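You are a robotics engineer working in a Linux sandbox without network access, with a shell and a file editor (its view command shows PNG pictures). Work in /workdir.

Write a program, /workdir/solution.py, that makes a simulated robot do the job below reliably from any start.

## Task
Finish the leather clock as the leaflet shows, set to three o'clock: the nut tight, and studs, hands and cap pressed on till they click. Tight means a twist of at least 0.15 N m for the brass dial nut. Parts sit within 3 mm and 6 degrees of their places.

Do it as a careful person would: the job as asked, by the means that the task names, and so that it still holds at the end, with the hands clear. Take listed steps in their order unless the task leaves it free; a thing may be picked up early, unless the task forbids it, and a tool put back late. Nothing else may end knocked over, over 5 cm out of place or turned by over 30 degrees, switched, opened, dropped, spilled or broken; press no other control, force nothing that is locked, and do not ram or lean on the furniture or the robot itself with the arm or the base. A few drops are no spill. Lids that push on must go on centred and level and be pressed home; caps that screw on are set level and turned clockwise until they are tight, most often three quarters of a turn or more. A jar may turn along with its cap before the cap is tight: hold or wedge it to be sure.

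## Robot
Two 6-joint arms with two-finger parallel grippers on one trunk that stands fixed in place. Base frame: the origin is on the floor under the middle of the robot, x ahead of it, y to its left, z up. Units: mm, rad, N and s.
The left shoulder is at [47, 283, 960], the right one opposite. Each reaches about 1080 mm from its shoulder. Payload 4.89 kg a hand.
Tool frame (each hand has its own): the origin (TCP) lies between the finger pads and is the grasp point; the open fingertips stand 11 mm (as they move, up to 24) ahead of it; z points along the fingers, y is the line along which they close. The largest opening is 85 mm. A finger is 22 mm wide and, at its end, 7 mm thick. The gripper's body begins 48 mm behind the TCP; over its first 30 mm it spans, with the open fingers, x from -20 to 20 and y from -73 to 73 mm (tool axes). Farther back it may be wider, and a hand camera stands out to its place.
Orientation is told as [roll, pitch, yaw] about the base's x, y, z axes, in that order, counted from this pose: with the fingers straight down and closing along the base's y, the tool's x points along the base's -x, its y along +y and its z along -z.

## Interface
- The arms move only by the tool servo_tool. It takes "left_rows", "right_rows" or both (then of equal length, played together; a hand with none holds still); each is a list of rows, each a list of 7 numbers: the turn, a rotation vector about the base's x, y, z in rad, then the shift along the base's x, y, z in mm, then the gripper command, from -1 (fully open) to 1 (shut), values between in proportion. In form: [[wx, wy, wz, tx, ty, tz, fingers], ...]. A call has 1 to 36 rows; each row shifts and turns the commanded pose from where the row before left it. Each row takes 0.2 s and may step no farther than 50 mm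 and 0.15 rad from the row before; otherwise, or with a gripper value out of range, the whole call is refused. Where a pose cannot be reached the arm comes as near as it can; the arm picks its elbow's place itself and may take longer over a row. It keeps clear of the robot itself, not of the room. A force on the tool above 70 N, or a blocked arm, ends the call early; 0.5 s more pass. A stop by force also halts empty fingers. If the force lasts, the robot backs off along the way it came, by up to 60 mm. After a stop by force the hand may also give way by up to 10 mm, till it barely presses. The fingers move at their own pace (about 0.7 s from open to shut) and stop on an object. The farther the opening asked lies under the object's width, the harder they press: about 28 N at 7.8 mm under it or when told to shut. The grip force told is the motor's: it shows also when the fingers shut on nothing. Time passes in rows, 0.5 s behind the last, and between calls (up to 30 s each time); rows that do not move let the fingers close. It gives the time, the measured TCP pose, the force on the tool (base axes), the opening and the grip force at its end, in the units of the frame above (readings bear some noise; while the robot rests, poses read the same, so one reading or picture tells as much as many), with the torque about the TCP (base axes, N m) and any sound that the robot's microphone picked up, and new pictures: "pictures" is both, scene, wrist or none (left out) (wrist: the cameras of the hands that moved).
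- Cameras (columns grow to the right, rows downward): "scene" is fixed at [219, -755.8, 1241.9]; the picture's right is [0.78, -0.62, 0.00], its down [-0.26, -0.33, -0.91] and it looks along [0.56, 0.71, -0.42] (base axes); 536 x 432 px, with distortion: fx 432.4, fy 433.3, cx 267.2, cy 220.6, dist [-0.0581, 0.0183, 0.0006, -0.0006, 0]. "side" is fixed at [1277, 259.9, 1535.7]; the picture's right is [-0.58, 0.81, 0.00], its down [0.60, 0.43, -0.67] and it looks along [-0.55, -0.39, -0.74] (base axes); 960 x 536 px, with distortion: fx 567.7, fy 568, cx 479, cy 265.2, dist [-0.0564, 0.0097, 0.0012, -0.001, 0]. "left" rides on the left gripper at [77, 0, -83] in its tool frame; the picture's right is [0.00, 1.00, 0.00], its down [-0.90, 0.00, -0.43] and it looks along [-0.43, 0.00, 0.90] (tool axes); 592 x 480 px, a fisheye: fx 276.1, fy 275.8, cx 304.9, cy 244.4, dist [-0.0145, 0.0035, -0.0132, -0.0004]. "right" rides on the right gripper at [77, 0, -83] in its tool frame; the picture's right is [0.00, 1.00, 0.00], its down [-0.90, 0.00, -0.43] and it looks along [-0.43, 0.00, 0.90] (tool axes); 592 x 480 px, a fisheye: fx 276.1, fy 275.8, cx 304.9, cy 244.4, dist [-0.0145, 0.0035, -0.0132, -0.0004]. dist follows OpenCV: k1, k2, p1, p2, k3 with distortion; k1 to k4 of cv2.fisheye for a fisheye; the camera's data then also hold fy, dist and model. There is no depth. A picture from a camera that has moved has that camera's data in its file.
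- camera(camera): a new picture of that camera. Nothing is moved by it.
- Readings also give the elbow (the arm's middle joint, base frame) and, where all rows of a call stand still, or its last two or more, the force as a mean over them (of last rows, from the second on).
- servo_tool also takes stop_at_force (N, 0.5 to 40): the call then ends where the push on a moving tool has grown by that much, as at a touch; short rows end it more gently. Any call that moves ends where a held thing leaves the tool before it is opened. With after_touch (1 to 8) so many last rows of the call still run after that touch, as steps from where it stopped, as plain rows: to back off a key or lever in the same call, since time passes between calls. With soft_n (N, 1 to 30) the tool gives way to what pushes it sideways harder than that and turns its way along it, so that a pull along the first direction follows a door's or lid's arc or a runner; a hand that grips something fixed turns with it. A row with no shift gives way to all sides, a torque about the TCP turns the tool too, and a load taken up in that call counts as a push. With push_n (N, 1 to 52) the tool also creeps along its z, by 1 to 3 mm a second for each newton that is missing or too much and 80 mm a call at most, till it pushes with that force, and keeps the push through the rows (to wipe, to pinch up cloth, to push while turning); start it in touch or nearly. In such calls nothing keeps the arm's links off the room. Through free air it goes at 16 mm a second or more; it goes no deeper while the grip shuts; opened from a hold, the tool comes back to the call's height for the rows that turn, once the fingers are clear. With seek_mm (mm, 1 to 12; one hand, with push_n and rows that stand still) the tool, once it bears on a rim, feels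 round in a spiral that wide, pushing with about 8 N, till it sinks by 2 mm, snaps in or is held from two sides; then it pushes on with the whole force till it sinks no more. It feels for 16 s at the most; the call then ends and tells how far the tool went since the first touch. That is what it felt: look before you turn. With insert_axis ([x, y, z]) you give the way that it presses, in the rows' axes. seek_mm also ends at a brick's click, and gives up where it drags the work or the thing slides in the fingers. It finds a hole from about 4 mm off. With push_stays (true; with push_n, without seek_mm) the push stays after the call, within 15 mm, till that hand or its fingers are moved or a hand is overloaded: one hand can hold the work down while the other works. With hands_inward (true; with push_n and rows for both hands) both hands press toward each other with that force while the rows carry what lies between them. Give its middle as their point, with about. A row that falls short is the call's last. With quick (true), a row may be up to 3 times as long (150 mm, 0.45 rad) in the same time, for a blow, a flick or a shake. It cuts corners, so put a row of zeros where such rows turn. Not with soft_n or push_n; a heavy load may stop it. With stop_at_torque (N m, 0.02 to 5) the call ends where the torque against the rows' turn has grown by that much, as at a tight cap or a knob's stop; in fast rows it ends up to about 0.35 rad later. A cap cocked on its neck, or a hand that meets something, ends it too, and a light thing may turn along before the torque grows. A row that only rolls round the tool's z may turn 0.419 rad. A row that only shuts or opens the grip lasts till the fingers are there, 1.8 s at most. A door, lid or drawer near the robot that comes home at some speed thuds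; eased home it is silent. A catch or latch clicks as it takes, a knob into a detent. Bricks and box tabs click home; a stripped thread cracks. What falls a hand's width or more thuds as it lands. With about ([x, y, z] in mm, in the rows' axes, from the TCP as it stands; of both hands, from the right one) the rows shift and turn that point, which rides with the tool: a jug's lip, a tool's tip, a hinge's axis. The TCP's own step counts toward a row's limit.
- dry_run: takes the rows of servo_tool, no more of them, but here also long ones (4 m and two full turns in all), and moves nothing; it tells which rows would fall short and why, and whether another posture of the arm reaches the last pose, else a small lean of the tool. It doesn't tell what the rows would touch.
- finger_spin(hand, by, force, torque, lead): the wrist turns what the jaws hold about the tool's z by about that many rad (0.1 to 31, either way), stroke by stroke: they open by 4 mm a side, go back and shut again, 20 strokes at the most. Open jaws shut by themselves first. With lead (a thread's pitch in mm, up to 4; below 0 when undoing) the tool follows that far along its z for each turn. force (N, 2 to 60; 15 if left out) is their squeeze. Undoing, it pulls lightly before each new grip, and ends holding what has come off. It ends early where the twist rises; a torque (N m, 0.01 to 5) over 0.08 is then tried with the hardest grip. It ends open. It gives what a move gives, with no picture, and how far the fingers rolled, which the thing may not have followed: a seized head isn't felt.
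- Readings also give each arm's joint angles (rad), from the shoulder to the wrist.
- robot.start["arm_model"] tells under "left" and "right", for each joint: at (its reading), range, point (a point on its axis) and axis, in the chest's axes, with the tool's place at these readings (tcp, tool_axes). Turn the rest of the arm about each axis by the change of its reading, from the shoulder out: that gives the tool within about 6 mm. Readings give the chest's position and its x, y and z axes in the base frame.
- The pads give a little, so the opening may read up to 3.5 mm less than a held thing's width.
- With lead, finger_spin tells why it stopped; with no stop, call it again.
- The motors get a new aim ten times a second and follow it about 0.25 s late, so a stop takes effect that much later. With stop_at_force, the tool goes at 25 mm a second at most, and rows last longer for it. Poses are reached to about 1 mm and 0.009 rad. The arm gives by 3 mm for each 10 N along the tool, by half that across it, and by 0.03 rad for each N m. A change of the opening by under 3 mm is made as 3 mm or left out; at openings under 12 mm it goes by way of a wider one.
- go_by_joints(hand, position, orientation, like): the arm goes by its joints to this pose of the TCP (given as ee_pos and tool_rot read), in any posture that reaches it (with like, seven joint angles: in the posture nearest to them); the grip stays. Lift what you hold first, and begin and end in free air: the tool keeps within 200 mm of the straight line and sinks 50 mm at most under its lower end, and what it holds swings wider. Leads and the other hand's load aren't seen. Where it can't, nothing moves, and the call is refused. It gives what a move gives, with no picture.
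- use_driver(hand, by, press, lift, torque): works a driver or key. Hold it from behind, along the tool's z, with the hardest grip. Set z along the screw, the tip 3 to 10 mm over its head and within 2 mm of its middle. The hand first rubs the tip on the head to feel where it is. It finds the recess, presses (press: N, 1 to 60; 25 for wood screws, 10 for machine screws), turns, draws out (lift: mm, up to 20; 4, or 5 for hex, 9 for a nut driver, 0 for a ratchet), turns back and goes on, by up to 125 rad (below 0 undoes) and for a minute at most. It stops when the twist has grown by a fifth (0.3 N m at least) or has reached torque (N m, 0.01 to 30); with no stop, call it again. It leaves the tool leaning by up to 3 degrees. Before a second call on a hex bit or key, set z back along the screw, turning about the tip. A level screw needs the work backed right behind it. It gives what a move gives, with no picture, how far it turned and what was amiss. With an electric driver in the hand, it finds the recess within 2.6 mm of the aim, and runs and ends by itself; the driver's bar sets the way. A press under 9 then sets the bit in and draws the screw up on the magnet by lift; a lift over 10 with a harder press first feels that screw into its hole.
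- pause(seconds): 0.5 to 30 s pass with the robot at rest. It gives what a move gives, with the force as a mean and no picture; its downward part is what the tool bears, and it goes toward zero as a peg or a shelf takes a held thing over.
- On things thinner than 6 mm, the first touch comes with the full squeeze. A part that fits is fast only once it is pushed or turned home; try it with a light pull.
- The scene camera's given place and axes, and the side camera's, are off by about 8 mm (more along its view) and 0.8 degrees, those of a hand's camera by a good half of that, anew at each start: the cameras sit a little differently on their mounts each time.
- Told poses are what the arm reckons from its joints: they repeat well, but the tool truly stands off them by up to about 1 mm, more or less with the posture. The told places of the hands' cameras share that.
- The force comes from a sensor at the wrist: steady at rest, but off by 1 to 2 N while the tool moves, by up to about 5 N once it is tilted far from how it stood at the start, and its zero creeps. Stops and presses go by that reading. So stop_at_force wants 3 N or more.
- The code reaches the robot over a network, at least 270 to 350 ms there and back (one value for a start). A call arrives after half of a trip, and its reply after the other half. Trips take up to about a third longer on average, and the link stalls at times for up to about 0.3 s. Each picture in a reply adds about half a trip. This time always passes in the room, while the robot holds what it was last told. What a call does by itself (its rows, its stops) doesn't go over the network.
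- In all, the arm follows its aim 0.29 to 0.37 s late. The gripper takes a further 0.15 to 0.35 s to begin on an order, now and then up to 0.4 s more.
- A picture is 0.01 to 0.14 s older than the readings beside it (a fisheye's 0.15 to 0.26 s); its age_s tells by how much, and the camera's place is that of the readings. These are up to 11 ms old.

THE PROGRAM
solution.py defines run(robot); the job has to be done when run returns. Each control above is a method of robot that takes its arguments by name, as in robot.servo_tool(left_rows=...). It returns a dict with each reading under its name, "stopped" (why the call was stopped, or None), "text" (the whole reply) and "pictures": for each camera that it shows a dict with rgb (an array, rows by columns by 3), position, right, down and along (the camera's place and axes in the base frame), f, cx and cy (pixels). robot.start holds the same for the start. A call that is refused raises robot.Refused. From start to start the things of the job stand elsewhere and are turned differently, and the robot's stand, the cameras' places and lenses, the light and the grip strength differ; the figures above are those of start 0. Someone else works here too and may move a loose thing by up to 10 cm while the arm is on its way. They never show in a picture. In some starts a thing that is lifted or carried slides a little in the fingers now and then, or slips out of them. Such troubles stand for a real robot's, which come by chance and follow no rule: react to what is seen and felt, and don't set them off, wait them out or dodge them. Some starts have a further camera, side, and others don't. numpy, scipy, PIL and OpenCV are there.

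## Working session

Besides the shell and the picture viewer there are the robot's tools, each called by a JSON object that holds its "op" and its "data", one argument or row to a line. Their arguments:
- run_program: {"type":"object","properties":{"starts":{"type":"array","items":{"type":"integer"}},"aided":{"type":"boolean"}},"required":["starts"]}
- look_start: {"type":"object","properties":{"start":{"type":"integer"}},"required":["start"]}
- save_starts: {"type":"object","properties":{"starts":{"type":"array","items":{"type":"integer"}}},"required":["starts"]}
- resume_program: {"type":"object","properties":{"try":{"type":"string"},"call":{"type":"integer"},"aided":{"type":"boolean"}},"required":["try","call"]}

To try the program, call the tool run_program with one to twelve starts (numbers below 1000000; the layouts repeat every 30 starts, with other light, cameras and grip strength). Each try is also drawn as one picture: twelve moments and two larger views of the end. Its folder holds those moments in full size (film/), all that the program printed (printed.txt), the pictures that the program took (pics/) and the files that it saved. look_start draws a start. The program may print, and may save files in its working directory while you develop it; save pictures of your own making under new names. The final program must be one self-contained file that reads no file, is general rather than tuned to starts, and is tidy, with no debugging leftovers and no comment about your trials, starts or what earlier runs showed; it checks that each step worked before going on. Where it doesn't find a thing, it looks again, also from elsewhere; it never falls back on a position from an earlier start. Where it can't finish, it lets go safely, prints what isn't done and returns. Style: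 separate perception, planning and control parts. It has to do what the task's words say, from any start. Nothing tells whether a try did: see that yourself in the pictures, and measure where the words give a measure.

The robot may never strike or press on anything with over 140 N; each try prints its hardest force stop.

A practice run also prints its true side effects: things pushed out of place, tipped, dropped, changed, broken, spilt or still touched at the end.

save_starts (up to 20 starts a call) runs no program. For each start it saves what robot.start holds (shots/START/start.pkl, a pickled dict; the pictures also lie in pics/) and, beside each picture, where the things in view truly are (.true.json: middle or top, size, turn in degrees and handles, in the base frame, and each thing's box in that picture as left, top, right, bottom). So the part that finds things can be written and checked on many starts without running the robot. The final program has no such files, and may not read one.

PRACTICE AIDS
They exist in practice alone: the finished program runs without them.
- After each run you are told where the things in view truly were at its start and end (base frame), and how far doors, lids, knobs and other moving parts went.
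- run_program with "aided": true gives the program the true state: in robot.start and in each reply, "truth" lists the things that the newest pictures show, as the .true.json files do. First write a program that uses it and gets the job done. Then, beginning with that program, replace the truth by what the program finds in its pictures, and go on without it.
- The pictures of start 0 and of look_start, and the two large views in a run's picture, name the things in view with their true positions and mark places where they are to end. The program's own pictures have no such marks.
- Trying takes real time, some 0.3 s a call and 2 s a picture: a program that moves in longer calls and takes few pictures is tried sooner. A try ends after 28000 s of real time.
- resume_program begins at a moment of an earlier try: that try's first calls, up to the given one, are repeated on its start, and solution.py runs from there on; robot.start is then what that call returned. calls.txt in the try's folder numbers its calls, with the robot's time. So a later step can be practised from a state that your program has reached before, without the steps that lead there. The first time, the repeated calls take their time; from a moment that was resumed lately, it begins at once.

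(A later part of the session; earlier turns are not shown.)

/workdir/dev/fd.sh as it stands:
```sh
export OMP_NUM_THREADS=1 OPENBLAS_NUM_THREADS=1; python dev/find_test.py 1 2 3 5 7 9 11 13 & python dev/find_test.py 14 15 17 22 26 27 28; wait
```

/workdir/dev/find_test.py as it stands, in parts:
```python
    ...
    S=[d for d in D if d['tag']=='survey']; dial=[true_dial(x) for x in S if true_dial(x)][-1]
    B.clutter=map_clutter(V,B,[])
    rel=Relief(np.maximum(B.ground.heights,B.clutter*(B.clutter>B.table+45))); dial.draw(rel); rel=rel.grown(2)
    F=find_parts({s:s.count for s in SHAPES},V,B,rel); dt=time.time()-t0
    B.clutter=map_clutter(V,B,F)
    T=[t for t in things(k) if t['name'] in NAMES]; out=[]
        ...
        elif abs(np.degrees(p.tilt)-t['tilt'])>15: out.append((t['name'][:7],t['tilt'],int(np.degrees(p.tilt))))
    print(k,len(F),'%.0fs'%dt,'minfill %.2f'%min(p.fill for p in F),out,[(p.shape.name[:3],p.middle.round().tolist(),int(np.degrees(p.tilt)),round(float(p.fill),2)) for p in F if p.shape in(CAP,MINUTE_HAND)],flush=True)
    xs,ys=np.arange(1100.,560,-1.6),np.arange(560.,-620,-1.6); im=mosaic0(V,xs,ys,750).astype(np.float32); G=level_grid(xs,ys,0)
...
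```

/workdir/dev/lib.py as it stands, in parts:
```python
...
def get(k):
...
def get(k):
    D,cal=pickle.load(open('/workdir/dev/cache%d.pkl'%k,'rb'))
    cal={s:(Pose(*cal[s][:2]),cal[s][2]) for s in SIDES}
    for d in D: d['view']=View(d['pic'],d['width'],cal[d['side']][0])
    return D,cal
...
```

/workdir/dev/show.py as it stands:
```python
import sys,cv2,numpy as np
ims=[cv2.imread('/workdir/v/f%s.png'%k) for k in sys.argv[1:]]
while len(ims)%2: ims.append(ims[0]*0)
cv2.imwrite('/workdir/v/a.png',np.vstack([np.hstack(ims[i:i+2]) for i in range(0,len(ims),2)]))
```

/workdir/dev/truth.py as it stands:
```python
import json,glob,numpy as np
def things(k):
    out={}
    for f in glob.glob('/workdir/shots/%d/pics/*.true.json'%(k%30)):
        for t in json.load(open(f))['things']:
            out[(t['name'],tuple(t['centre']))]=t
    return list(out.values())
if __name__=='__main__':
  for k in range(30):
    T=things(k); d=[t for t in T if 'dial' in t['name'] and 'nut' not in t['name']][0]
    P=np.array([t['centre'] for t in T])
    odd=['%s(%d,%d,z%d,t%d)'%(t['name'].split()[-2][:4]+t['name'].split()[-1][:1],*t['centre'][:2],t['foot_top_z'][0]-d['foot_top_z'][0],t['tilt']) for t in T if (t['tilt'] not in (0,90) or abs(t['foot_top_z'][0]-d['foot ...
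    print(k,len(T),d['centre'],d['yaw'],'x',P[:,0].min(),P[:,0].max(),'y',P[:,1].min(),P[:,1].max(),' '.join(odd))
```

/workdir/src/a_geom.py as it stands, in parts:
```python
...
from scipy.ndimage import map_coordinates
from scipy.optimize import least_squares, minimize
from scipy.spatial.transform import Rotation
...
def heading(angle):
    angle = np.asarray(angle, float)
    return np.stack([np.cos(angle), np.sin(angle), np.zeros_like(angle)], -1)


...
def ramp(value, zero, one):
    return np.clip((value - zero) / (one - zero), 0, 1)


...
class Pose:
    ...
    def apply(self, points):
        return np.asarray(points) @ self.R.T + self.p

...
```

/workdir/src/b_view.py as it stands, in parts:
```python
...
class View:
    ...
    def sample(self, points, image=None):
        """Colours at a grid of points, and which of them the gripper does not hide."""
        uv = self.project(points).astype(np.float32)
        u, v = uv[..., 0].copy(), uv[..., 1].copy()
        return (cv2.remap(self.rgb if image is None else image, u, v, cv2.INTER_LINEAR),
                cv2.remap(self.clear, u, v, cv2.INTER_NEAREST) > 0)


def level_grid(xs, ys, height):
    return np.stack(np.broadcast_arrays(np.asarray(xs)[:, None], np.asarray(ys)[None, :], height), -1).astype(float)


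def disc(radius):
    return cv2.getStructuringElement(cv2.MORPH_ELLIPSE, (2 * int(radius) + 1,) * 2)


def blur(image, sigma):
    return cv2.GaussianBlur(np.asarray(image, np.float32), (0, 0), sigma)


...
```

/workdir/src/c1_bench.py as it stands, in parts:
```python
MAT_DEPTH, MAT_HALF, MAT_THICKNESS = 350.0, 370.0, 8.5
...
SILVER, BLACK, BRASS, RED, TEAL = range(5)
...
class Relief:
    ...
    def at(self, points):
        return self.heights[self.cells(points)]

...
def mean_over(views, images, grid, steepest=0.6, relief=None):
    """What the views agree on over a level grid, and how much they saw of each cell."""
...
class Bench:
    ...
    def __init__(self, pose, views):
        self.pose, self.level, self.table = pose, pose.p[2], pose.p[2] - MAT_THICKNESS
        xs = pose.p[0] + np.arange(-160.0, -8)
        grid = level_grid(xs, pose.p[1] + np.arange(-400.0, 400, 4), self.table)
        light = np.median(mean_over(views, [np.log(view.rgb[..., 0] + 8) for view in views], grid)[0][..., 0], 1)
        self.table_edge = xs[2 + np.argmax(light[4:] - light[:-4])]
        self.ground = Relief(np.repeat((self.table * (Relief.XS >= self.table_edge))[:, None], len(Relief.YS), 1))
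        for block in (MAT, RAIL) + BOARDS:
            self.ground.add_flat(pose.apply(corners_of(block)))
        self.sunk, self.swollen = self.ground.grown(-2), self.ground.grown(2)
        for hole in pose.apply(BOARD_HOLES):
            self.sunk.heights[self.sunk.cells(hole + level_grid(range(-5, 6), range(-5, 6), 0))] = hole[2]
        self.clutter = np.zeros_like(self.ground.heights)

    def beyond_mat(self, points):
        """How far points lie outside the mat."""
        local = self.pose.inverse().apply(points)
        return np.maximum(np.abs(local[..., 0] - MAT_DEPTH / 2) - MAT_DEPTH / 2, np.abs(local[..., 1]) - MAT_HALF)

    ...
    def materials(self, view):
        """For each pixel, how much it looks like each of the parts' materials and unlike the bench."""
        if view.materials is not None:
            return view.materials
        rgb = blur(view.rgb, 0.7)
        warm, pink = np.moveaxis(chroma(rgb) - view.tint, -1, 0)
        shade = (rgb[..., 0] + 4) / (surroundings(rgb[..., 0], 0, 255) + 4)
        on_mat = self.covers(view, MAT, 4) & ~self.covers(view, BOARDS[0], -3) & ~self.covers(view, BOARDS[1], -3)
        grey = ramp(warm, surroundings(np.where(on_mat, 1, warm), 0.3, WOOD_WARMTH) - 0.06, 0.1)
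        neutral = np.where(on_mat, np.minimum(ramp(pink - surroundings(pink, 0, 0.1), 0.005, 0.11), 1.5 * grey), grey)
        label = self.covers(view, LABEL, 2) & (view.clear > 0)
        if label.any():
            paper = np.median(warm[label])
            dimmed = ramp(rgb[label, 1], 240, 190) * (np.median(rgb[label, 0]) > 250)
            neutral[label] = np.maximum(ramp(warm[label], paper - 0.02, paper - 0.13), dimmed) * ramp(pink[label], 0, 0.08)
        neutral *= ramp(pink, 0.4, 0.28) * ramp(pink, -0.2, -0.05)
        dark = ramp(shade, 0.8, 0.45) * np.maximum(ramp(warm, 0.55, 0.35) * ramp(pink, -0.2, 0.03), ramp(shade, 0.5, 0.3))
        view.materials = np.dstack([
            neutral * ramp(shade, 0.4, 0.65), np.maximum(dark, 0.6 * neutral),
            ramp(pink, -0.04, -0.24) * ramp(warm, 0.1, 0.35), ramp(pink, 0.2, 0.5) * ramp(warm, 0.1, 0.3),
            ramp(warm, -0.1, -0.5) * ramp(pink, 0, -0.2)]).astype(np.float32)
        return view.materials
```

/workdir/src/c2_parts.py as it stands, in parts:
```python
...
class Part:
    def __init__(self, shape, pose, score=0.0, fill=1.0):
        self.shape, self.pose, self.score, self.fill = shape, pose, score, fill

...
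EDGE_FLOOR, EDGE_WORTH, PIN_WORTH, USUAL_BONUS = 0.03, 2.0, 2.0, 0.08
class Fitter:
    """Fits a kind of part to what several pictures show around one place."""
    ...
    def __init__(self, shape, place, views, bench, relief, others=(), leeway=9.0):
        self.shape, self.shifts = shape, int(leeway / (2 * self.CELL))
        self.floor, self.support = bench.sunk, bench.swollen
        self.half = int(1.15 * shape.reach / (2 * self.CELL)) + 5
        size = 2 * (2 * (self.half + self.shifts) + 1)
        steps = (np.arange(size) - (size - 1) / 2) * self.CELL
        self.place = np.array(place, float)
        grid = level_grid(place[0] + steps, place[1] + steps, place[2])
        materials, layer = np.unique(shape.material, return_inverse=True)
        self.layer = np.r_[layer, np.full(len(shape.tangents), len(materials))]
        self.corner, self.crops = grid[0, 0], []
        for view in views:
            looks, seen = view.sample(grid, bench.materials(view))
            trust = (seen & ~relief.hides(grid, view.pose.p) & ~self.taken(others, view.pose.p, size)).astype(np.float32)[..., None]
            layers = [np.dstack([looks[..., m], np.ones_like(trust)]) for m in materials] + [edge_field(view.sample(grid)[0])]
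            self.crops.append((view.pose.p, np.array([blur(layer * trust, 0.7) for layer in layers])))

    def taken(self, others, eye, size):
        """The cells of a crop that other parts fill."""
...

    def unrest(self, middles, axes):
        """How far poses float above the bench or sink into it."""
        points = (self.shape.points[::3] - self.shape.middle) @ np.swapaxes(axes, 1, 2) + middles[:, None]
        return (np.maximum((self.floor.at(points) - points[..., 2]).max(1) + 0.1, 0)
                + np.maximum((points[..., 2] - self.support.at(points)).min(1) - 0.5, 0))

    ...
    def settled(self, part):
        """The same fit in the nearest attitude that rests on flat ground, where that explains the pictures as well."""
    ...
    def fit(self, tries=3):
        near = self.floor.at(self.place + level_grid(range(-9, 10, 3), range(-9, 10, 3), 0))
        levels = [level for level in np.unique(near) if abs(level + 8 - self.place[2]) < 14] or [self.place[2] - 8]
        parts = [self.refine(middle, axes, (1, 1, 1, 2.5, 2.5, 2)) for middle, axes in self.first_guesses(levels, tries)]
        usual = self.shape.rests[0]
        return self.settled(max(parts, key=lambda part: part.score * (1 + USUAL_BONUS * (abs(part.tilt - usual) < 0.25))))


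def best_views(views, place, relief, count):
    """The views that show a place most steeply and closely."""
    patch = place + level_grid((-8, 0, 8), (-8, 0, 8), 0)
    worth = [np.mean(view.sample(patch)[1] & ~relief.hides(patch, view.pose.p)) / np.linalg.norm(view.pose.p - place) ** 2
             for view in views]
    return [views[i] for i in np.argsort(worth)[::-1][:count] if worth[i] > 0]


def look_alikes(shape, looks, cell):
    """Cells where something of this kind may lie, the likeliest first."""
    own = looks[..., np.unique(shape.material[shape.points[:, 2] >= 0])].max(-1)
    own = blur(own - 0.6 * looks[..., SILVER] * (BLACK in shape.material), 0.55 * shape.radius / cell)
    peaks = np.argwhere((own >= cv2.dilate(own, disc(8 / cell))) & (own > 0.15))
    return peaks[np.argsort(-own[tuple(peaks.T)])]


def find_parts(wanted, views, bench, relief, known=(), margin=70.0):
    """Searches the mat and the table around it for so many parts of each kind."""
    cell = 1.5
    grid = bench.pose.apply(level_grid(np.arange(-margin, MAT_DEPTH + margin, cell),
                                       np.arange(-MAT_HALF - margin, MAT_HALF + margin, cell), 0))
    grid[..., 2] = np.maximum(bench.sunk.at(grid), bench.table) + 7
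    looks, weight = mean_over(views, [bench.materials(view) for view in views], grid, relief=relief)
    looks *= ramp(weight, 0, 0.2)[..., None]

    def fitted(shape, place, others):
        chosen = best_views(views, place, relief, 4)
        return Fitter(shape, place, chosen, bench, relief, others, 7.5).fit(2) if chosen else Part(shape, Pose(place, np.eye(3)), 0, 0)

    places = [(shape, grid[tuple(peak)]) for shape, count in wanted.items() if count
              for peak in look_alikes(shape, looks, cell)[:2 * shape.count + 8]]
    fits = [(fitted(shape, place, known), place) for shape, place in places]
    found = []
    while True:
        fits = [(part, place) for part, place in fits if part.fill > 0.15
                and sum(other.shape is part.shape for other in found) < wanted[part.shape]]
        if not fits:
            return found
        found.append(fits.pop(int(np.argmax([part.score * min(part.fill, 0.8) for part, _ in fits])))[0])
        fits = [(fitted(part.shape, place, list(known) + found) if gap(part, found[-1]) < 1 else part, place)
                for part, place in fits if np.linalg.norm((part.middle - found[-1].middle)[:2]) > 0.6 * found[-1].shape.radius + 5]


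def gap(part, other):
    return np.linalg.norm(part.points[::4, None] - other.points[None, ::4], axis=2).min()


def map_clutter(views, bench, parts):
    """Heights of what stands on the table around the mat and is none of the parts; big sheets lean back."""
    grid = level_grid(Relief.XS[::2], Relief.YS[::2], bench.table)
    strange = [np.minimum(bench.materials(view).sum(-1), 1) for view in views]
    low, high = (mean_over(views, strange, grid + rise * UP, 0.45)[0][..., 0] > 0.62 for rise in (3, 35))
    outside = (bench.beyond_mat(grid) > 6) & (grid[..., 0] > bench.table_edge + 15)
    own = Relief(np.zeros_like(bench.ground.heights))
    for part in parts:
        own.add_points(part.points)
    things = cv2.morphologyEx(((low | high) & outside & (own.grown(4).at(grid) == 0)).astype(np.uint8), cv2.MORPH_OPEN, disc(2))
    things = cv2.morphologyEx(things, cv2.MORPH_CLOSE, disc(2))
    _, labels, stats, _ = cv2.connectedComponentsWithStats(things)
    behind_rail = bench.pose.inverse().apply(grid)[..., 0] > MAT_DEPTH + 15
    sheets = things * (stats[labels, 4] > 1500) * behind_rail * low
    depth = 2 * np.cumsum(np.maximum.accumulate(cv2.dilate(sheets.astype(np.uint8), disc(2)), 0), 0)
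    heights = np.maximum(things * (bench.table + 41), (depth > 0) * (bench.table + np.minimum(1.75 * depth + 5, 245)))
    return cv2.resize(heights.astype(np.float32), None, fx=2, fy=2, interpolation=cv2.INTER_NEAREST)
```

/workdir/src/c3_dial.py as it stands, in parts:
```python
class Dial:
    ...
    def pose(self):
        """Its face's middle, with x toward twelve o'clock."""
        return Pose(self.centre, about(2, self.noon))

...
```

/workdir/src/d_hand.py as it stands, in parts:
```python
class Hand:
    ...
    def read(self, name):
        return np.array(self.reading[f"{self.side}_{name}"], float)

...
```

View /workdir/v/a.png

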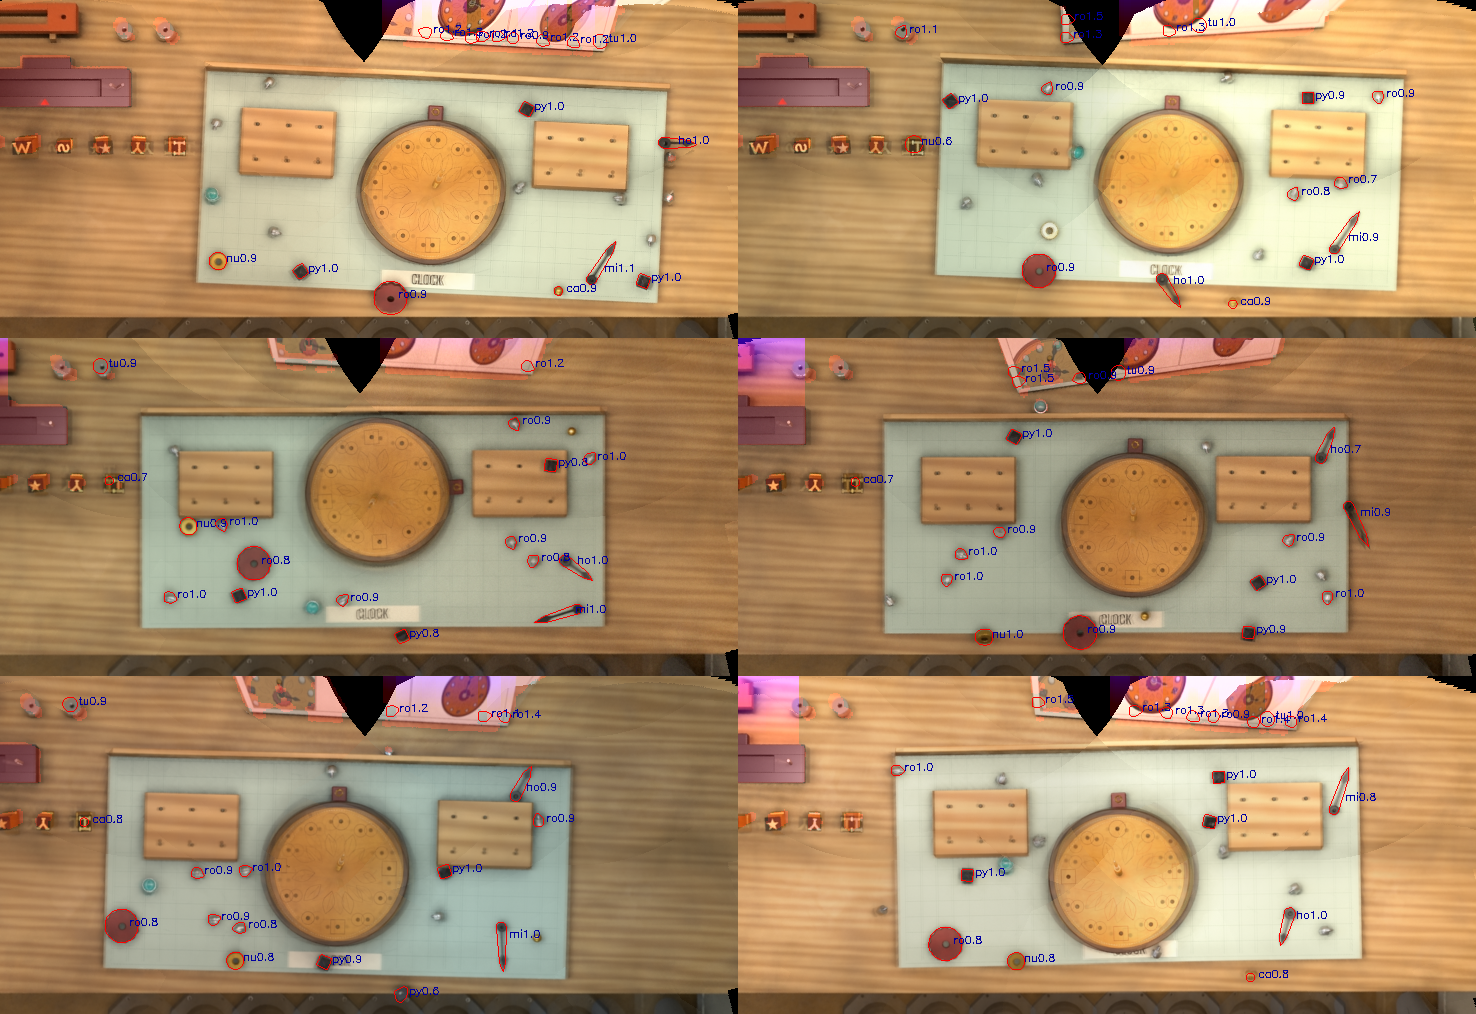

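```bash
cd /workdir; python - <<'E'
s=open('src/c2_parts.py').read()
s=s.replace('''        self.corner, self.crops = grid[0, 0], []
''','''        self.corner, self.crops, self.strange, self.leeway = grid[0, 0], [], [], leeway
''')
s=s.replace('''            self.crops.append(''','''            self.strange.append(np.minimum(looks[..., [SILVER, BRASS, RED, TEAL]].sum(-1) + ramp(looks[..., BLACK], 0.6, 1), 1) * trust[..., 0])
            self.crops.append(''')
s=s.replace('''    def unrest(self''','''    def crowding(self, part):
        """The share of the band around a fit that is not bare bench either."""
        shares = []
        for (eye, _), strange in zip(self.crops, self.strange):
            own = self.taken([part], eye, len(strange)).astype(np.uint8)
            shares.append(strange[cv2.dilate(own, disc(6)) > cv2.dilate(own, disc(1))].sum() / (1 + np.sum(cv2.dilate(own, disc(6)) > cv2.dilate(own, disc(1)))))
        return np.mean(shares)

    def unrest(self''')
s=s.replace('''            shares.append(strange[cv2.dilate(own, disc(6)) > cv2.dilate(own, disc(1))].sum() / (1 + np.sum(cv2.dilate(own, disc(6)) > cv2.dilate(own, disc(1)))))
''','''            band = cv2.dilate(own, disc(6)) > cv2.dilate(own, disc(1))
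            shares.append(strange[band].sum() / (band.sum() + 1))
''')
s=s.replace("        return self.settled(max(parts, key=lambda part: part.score * (1 + USUAL_BONUS * (abs(part.tilt - usual) < 0.25))))",
"""        part = self.settled(max(parts, key=lambda part: part.score * (1 + USUAL_BONUS * (abs(part.tilt - usual) < 0.25))))
        part.merit = part.score * np.clip(part.fill / 0.7, 0, 1) * ramp(self.crowding(part), 0.65, 0.15)
        return part""")
s=s.replace("self.shape, self.pose, self.score, self.fill = shape, pose, score, fill","self.shape, self.pose, self.score, self.fill, self.merit = shape, pose, score, fill, score")
s=s.replace("self.corner, self.crops, self.strange, self.leeway = grid[0, 0], [], [], leeway","self.corner, self.crops, self.strange = grid[0, 0], [], []")
i=s.index("def find_parts"); j=s.index("def gap(")
s=s[:i]+'''def assign(fits, wanted):
    """The fits that together explain most, one to a place and no more of a kind than is wanted."""
    fits = sorted((part for part in fits if part.merit > 8), key=lambda part: -part.merit)
    slots = [shape for shape, count in wanted.items() for _ in range(count)]
    sites, table = [], np.zeros((len(fits), len(slots)))
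    choice = {}
    for part in fits:
        site = next((i for i, first in enumerate(sites) if overlap(part, first)), len(sites))
        sites += [part] * (site == len(sites))
        for slot, shape in enumerate(slots):
            if shape is part.shape and not table[site, slot]:
                table[site, slot], choice[site, slot] = part.merit, part
    return [choice[pair] for pair in zip(*linear_sum_assignment(table, maximize=True)) if pair in choice]


def overlap(part, other):
    return min(np.linalg.norm((a.points - b.middle)[:, :2], axis=1).min() / b.shape.radius for a, b in ((part, other), (other, part))) < 0.3


def find_parts(wanted, views, bench, relief, known=(), margin=70.0):
    """Searches the mat and the table around it for so many parts of each kind."""
    cell = 1.5
    grid = bench.pose.apply(level_grid(np.arange(-margin, MAT_DEPTH + margin, cell),
                                       np.arange(-MAT_HALF - margin, MAT_HALF + margin, cell), 0))
    grid[..., 2] = np.maximum(bench.sunk.at(grid), bench.table) + 7
    looks, weight = mean_over(views, [bench.materials(view) for view in views], grid, relief=relief)
    looks *= ramp(weight, 0, 0.2)[..., None]

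    def fitted(shape, place, others):
        chosen = best_views(views, place, relief, 5)
        if not chosen:
            return Part(shape, Pose(place, np.eye(3)))
        part = Fitter(shape, place, chosen, bench, relief, others, 6.0).fit(2)
        part.merit *= ramp(bench.beyond_mat(part.middle), 1.1 * margin, 0.4 * margin)
        return part

    places = [(shape, grid[tuple(peak)]) for shape, count in wanted.items() if count
              for peak in look_alikes(shape, looks, cell)[:shape.count + 8]]
    fits = [fitted(shape, place, known) for shape, place in places]
    found = assign(fits, wanted)
    for shape, place in places:
        near = [part for part in found if np.linalg.norm(part.points - place, axis=1).min() < shape.radius + 12
                and np.linalg.norm(part.middle - place) > part.shape.radius + 3]
        if near and not shape.blade:
            fits.append(fitted(shape, place, list(known) + near))
    return assign(fits, wanted)


'''+s[s.index("def map_clutter"):]
s=s.replace('''    heights = np.maximum(things * (bench.table + 41), (depth > 0) * (bench.table + np.minimum(1.75 * depth + 5, 245)))
    return cv2.resize(heights.astype(np.float32), None, fx=2, fy=2, interpolation=cv2.INTER_NEAREST)''','''    heights = things * (bench.table + 41), (depth > 0) * (bench.table + np.clip(1.75 * depth + 5, 20, 245))
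    return [cv2.resize(layer.astype(np.float32), None, fx=2, fy=2, interpolation=cv2.INTER_NEAREST) for layer in heights]''')
open('src/c2_parts.py','w').write(s)
s=open('src/c1_bench.py').read()
s=s.replace("        self.clutter = np.zeros_like(self.ground.heights)","        self.clutter = self.sheets = np.zeros_like(self.ground.heights)")
s=s.replace("        return np.maximum(np.abs(local[..., 0] - MAT_DEPTH / 2) - MAT_DEPTH / 2, np.abs(local[..., 1]) - MAT_HALF)",
"        return np.linalg.norm(np.maximum(np.abs(local[..., :2] - [MAT_DEPTH / 2, 0]) - [MAT_DEPTH / 2, MAT_HALF], 0), axis=-1)")
s=s.replace('''        view.materials = np.dstack([
            neutral * ramp(shade, 0.4, 0.65), np.maximum(dark, 0.6 * neutral),
            ramp(pink, -0.04, -0.24) * ramp(warm, 0.1, 0.35), ramp''','''        glint = ramp(rgb[..., 0], 238, 250) * ramp(shade, 1.0, 1.1)
        view.materials = np.dstack([
            neutral * ramp(shade, 0.4, 0.65), np.maximum(dark, 0.6 * neutral),
            np.maximum(ramp(pink, -0.04, -0.24) * ramp(warm, 0.1, 0.35), 0.6 * glint), ramp''')
open('src/c1_bench.py','w').write(s)
s=open('src/a_geom.py').read()
s=s.replace("least_squares, minimize","least_squares, linear_sum_assignment, minimize")
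open('src/a_geom.py','w').write(s)
s=open('dev/find_test.py').read()
s=s.replace("B.clutter=map_clutter(V,B,[])","B.clutter,B.sheets=map_clutter(V,B,[])").replace("B.clutter*(B.clutter>B.table+45)","B.sheets").replace("B.clutter=map_clutter(V,B,F)","B.clutter=np.maximum(*map_clutter(V,B,F))")
s=s.replace("'minfill %.2f'%min(p.fill for p in F)","'minfill %.2f merit %d'%(min(p.fill for p in F),min(p.merit for p in F))")
open('dev/find_test.py','w').write(s)
E
time sh dev/fd.sh
```

```text
1 17 27s minfill 0.51 merit 81 [('MISS', 'round silver stud', [975.0, -221.0, 752.0])] [('min', [701.0, -394.0, 748.0], 0, 0.87), ('cap', [613.0, -232.0, 741.0], 0, 0.82)]
14 17 28s minfill 0.47 merit 45 [] [('min', [652.0, -386.0, 747.0], 0, 1.05), ('cap', [634.0, -333.0, 749.0], 0, 0.88)]
2 17 26s minfill 0.57 merit 83 [] [('min', [886.0, -393.0, 748.0], 0, 0.82), ('cap', [617.0, -260.0, 741.0], 0, 0.79)]
15 17 26s minfill 0.59 merit 86 [] [('min', [685.0, -308.0, 748.0], 0, 1.03), ('cap', [930.0, -244.0, 750.0], 0, 0.77)]
3 17 29s minfill 0.51 merit 53 [('MISS', 'short hour hand', [633.0, -145.0, 752.0])] [('min', [673.0, -338.0, 748.0], 1, 0.97), ('cap', [914.0, -429.0, 742.0], 2, 0.51)]
17 17 30s minfill 0.54 merit 111 [] [('min', [666.0, -364.0, 747.0], 0, 0.95), ('cap', [951.0, -354.0, 749.0], 0, 0.63)]
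5 17 29s minfill 0.58 merit 86 [] [('min', [763.0, -228.0, 748.0], 0, 0.95), ('cap', [730.0, -424.0, 741.0], 0, 0.86)]
22 16 28s minfill 0.52 merit 51 [('MISS', 'round silver stud', [654.0, -95.0, 752.0])] [('min', [675.0, -387.0, 748.0], 0, 1.02), ('cap', [648.0, -260.0, 750.0], 0, 0.68)]
7 17 26s minfill 0.78 merit 98 [('MISS', 'round silver stud', [963.0, 33.0, 752.0])] [('min', [832.0, -303.0, 749.0], 8, 0.98), ('cap', [685.0, -81.0, 750.0], 0, 0.85)]
26 17 29s minfill 0.50 merit 57 [('black p', 151, 91)] [('min', [699.0, -242.0, 747.0], 0, 1.03), ('cap', [681.0, -298.0, 749.0], 0, 0.65)]
9 17 30s minfill 0.51 merit 52 [] [('min', [670.0, -240.0, 748.0], 0, 0.95), ('cap', [730.0, -355.0, 750.0], 0, 0.7)]
27 17 26s minfill 0.57 merit 105 [] [('min', [831.0, -417.0, 748.0], 6, 0.74), ('cap', [655.0, -90.0, 749.0], 0, 0.57)]
11 17 30s minfill 0.62 merit 77 [('turquoi', 0, 18), ('MISS', 'round silver stud', [985.0, 383.0, 743.0])] [('min', [646.0, -251.0, 747.0], 0, 1.06), ('cap', [713.0, -331.0, 749.0], 0, 0.88)]
28 17 29s minfill 0.60 merit 84 [] [('min', [645.0, -178.0, 747.0], 2, 0.92), ('cap', [723.0, -413.0, 749.0], 0, 0.74)]
13 17 31s minfill 0.55 merit 58 [] [('min', [937.0, -244.0, 748.0], 0, 0.8), ('cap', [662.0, -385.0, 750.0], 0, 0.7)]
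real	4m14.213s
user	7m23.196s
sys	0m6.255s
```

```bash
cd /workdir; python dev/show.py 1 3 7 22 11 9
```

```text
(no output)
```

View /workdir/v/a.png

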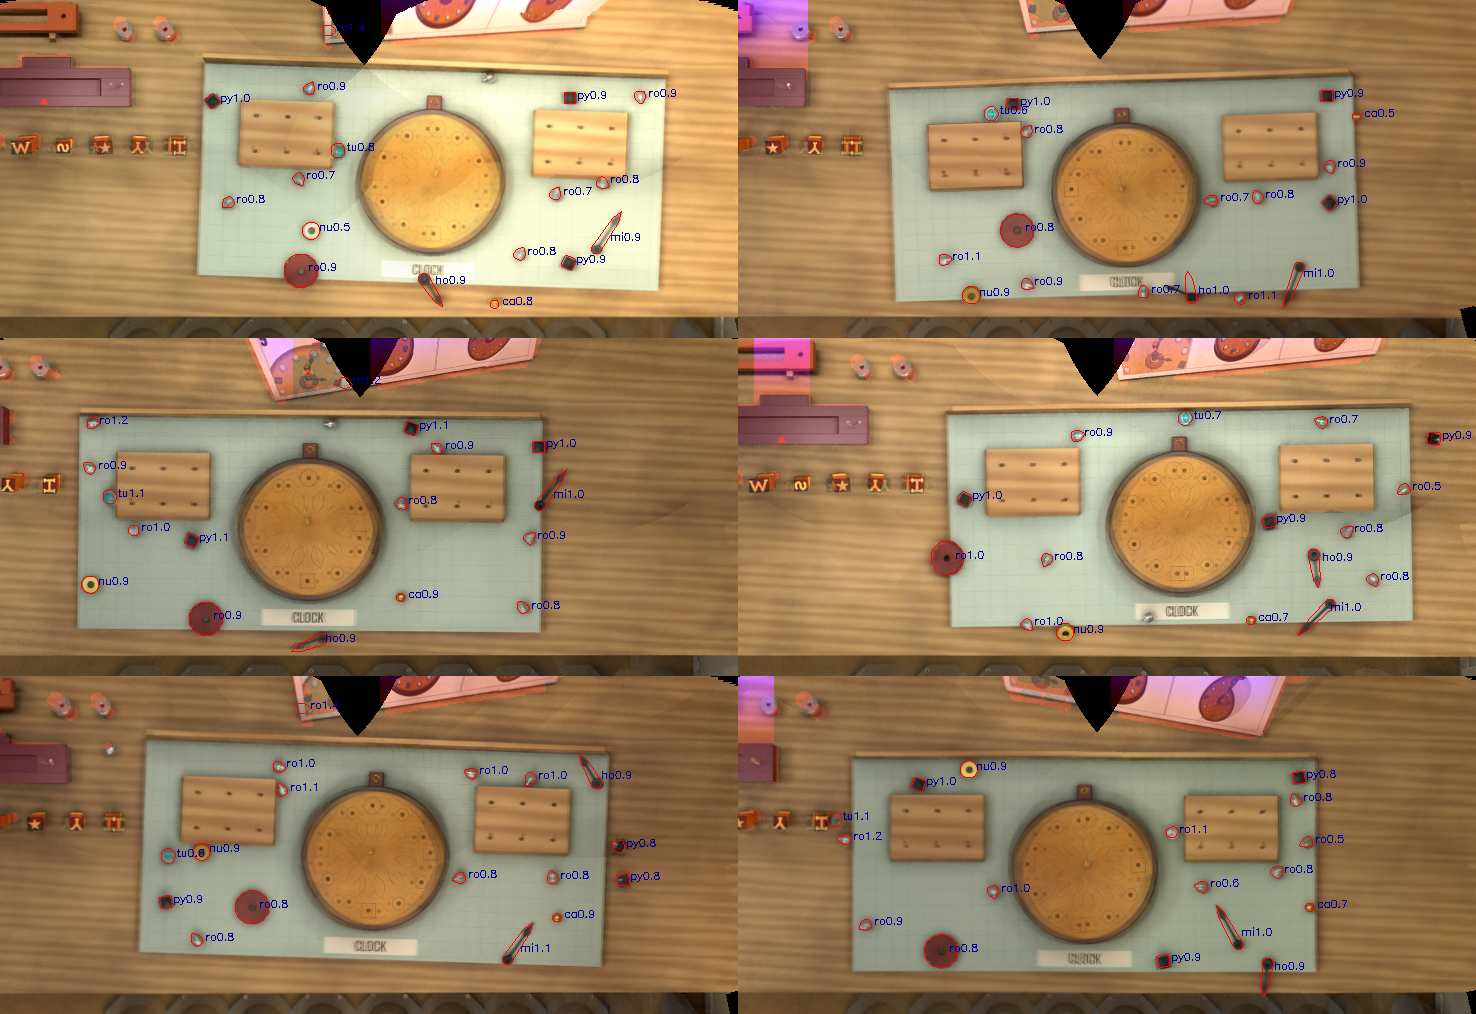

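```bash
cd /workdir; cat dev/base.py | head -90; grep -l finger_spin dev/*.py; for f in $(grep -l finger_spin dev/e*.py); do echo "== $f"; cat $f; done | head -120
```

```text
import time, pickle
import numpy as np, cv2
from scipy.spatial.transform import Rotation as Rot
R0=np.diag([-1.,1,-1])
def rv(v): return Rot.from_rotvec(v).as_matrix()
def Rz(a): return rv([0,0,a])
def Ry(a): return rv([0,a,0])
def Rx(a): return rv([a,0,0])
def gw(w): return float(np.clip(1-2*w/85.,-1,1))
def tip(w): return 11+np.sqrt(57.5**2-(37-(85.4-w)/2)**2)-44
def frame(z,x):
    z=np.array(z,float); z/=np.linalg.norm(z); x=np.array(x,float); x=x-z*(x@z); x/=np.linalg.norm(x)
    return np.c_[x,np.cross(z,x),z]
class Arm:
    def __init__(s,robot,side):
        s.robot,s.side=robot,side; s.r=robot.start; s.g=gw(s.r[side+'_width']) if abs(s.r[side+'_grip_force'])<5 else 1.; s.sync(); s.f0=np.zeros(3)
    def sync(s): s.cp,s.cR=s.p,s.R
    @property
    def p(s): return np.array(s.r[s.side+'_ee_pos'],float)
    @property
    def R(s): return Rot.from_euler('xyz',s.r[s.side+'_tool_rot']).as_matrix()@R0
    def show(s,tag=''):
        if getattr(s,'quiet',0) and not s.r['stopped'] and not s.r.get('heard'): return
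        print(s.side,tag,np.round(s.cp,1),'->',s.p,'rot err %.4f'%np.linalg.norm(Rot.from_matrix(s.cR@s.R.T).as_rotvec()),'F',s.r[s.side+'_force'],'M',s.r[s.side+'_moment'],'w',s.r[s.side+'_width'],s.r[s.side+'_grip_force'],s.r['stopped'],'t',s.r['time_s'],{k:v for k,v in s.r.items() if not k.startswith(('left_','right_','chest','truth','pictures','text','time_s','stopped','arm_model','left j','right j'))})
    def go(s,p=None,R=None,g=None,step=40,rstep=.14,hold=0,**kw):
        R=s.cR if R is None else R; p=s.cp if p is None else np.array(p,float)
        if g is not None: s.g=g
        d=p-s.cp; w=Rot.from_matrix(R@s.cR.T).as_rotvec()
        n=int(max(1,np.ceil(np.linalg.norm(d)/step),np.ceil(np.linalg.norm(w)/rstep)))
        rows=[list(w/n)+list(d/n)+[s.g]]*n+[[0]*6+[s.g]]*hold
        s.cp,s.cR=p,R
        while rows:
            s.r=s.robot.servo_tool(**{s.side+'_rows':[[float(x) for x in r] for r in rows[:36]]},**kw); rows=rows[36:]
            s.show('go')
            if s.r['stopped']: s.sync(); break
        if not kw and np.linalg.norm(np.array(s.r[s.side+'_force'])-s.f0)<2: s.cp=s.cp+.4*(s.p-s.cp)
        return s.r
    def grip(s,w): return s.go(g=gw(w))
    def shot(s,name,cam=None):
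        r=s.robot.camera(camera=cam or s.side)
        pic=r['pictures'][cam or s.side]
        r=dict(r); r['state']={k:v for k,v in s.robot.pause(seconds=.5).items()}
        pickle.dump(r,open(name+'.pkl','wb'))
        cv2.imwrite(name+'.png',pic['rgb'][...,::-1])
        return r
    def fine(s,p,tol=.3):
        p=np.array(p,float)
        for i in range(5):
            e=p-s.p
            if np.linalg.norm(e[:2])<tol: break
            s.go(s.cp+e*[1,1,0],hold=1)
    def true(s):
        pic=s.robot.camera(camera=s.side)['pictures'][s.side]
        Rc=np.array([pic['right'],pic['down'],pic['along']]).T
        M=np.array([[0,1,0],[-.9028,0,-.43],[-.43,0,.9028]]).T
        Rt=Rc@M.T
        return np.array(pic['position'])-Rt@[76.9,0,-83.3]
    def align(s,p):
        e=s.p-s.true(); print('offset',e.round(2)); s.fine(np.array([p[0],p[1],0])+e); return e
    def still(s,n=2,**kw):
        s.r=s.robot.servo_tool(**{s.side+'_rows':[[0.]*6+[s.g]]*n},**kw); s.sync(); s.show('still'); print('   ',[l for l in s.r['text'].split('\n') if not l.startswith(('left','right','chest'))])
dev/e7.py
dev/e8.py
== dev/e7.py
def run(robot):
    R=Arm(robot,'right'); L=Arm(robot,'left')
    c=np.array([790.1,-97.5,773.5])
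    R.go([500,-500,1000],R0)
    def pick(A,p,yaw,w0,z,w):
        Rm=Rz(np.radians(yaw))@R0
        A.go([*p,860],Rm,gw(w0)); A.go([*p,z+tip(w)],step=15,hold=1); A.align(p); A.grip(0); A.shot('g%d'%w); A.go([*p,860])
    def down(A,zmin,fmax):
        f0=A.r[A.side+'_force'][2]
        while A.cp[2]>zmin:
            A.go(A.cp+[0,0,-1.5],hold=2,pictures='none')
            if A.r[A.side+'_force'][2]-f0>fmax: break
    pick(L,[692.2,244.2],0,68,745.5,54)
    L.go([c[0],c[1],860],R0); L.go([c[0],c[1],c[2]+43+2+tip(54)],hold=1); L.align(c); L.shot('ros_above')
    L.go([c[0],c[1],c[2]+19+2+tip(54)],step=4,stop_at_force=4)
    down(L,c[2]+tip(54)-4,6); L.shot('ros_in'); L.grip(66); L.go([c[0],c[1],860])
    pick(L,[781,261.3],0,40,746.5,27)
    L.go([c[0],c[1],860],R0); L.go([c[0],c[1],c[2]+43+3+tip(27)],hold=1); L.align(c); L.shot('nut_above')
    L.go([c[0],c[1],c[2]+19+3+tip(27)],step=4,stop_at_force=4)
    down(L,c[2]+8+tip(27)-4,6); L.shot('nut_in')
    for i in range(3):
        L.r=robot.finger_spin(hand='left',by=12,force=30,torque=.25,lead=1.0); L.sync(); L.show('spin'); print(L.r['text'])
        L.shot('spin%d'%i)
== dev/e8.py
def brief(r):
    return [l for l in r['text'].split('\n') if not l.startswith(('left_j','right','chest','left_e','left_t'))]
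def run(robot):
    L=Arm(robot,'left')
    for i in range(3):
        L.r=robot.finger_spin(hand='left',by=8,force=30,torque=.25,lead=1.0); L.sync(); print(L.p,brief(L.r))
        print([ (t['name'],t.get('centre'),t.get('yaw')) for t in L.r.get('truth',[]) if 'nut' in t['name'] or 'dial' in t['name'] or 'rose' in t['name']])
        if L.r['stopped']: break
    L.shot('spinx')
```

```bash
cd /workdir; cat > /tmp/y.py <<'E'
exec(open('/workdir/dev/lib.py').read())
for k in (5,11,13,17,28):
    D,cal=get(k); s='right'; c=cal[s][1]; pts=[]
    a=np.arange(0,6.28,.05); r=np.arange(98,112,.25)
    for d in D:
        if d['side']==s and d['tag']=='cal':
            v=d['view']; G=c+r[None,:,None]*heading(a)[:,None]; l,ok=v.sample(G); g=np.gradient(blur(l[...,0],1),axis=1)
            i=g.argmin(1); w=np.clip(-g-.5*(-g).max(1,keepdims=True),0,None); rr=(w*r).sum(1)/w.sum(1); m=ok.all(1)
            P=c+rr[:,None]*heading(a); sl=(P-v.pose.p)/(v.pose.p[2]-c[2]); pts.append(np.c_[rr,np.cos(a),np.sin(a),(sl*heading(a)).sum(1)][m])
    P=np.vstack(pts); f=least_squares(lambda x:x[0]+P[:,1:]@x[1:]-P[:,0],np.r_[106,0,0,0],loss='soft_l1',f_scale=.2); print(k,f.x,np.std(f.fun))
E
python /tmp/y.py; grep -h "twist\|snap" runs/01[0-5]*/printed.txt | cut -c1-330 | head -14
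```

```text
5 [106.74   0.14  -0.06  -0.24] 0.22639362569731553
11 [106.33  -0.09   0.01   0.24] 0.2031372011673407
13 [106.67   0.11   0.01  -0.39] 0.2457146818663552
17 [106.44  -0.03   0.05   0.26] 0.20739971961183104
28 [106.52   0.06  -0.07   0.13] 0.17544851453879337
[789.4 -97.3 807.4] ['time_s: 297.2', 'left_force: [0.3, 0.3, -0.1]', 'left_mean force: [0.19, -0.04, -0.07]', 'left_moment: [-0.03, 0.04, -0.01]', 'left_width: 39.4', 'left_grip_force: 0.1', 'fingers rolled: 1.763', 'strokes: 4', 'stopped: the twist at the wrist rose to the torque asked for']
 z [790.4 -97.2 823.7] F [-3.4, -0.7, 17.9] snap
 z [790.  -97.7 832.2] F [-4.6, -0.6, 14.9] snap
 z [789.5 -96.9 833.8] F [-1.9, -0.8, 8.9] snap/tmp/y.py:8: RuntimeWarning: invalid value encountered in divide
  i=g.argmin(1); w=np.clip(-g-.5*(-g).max(1,keepdims=True),0,None); rr=(w*r).sum(1)/w.sum(1); m=ok.all(1)
```

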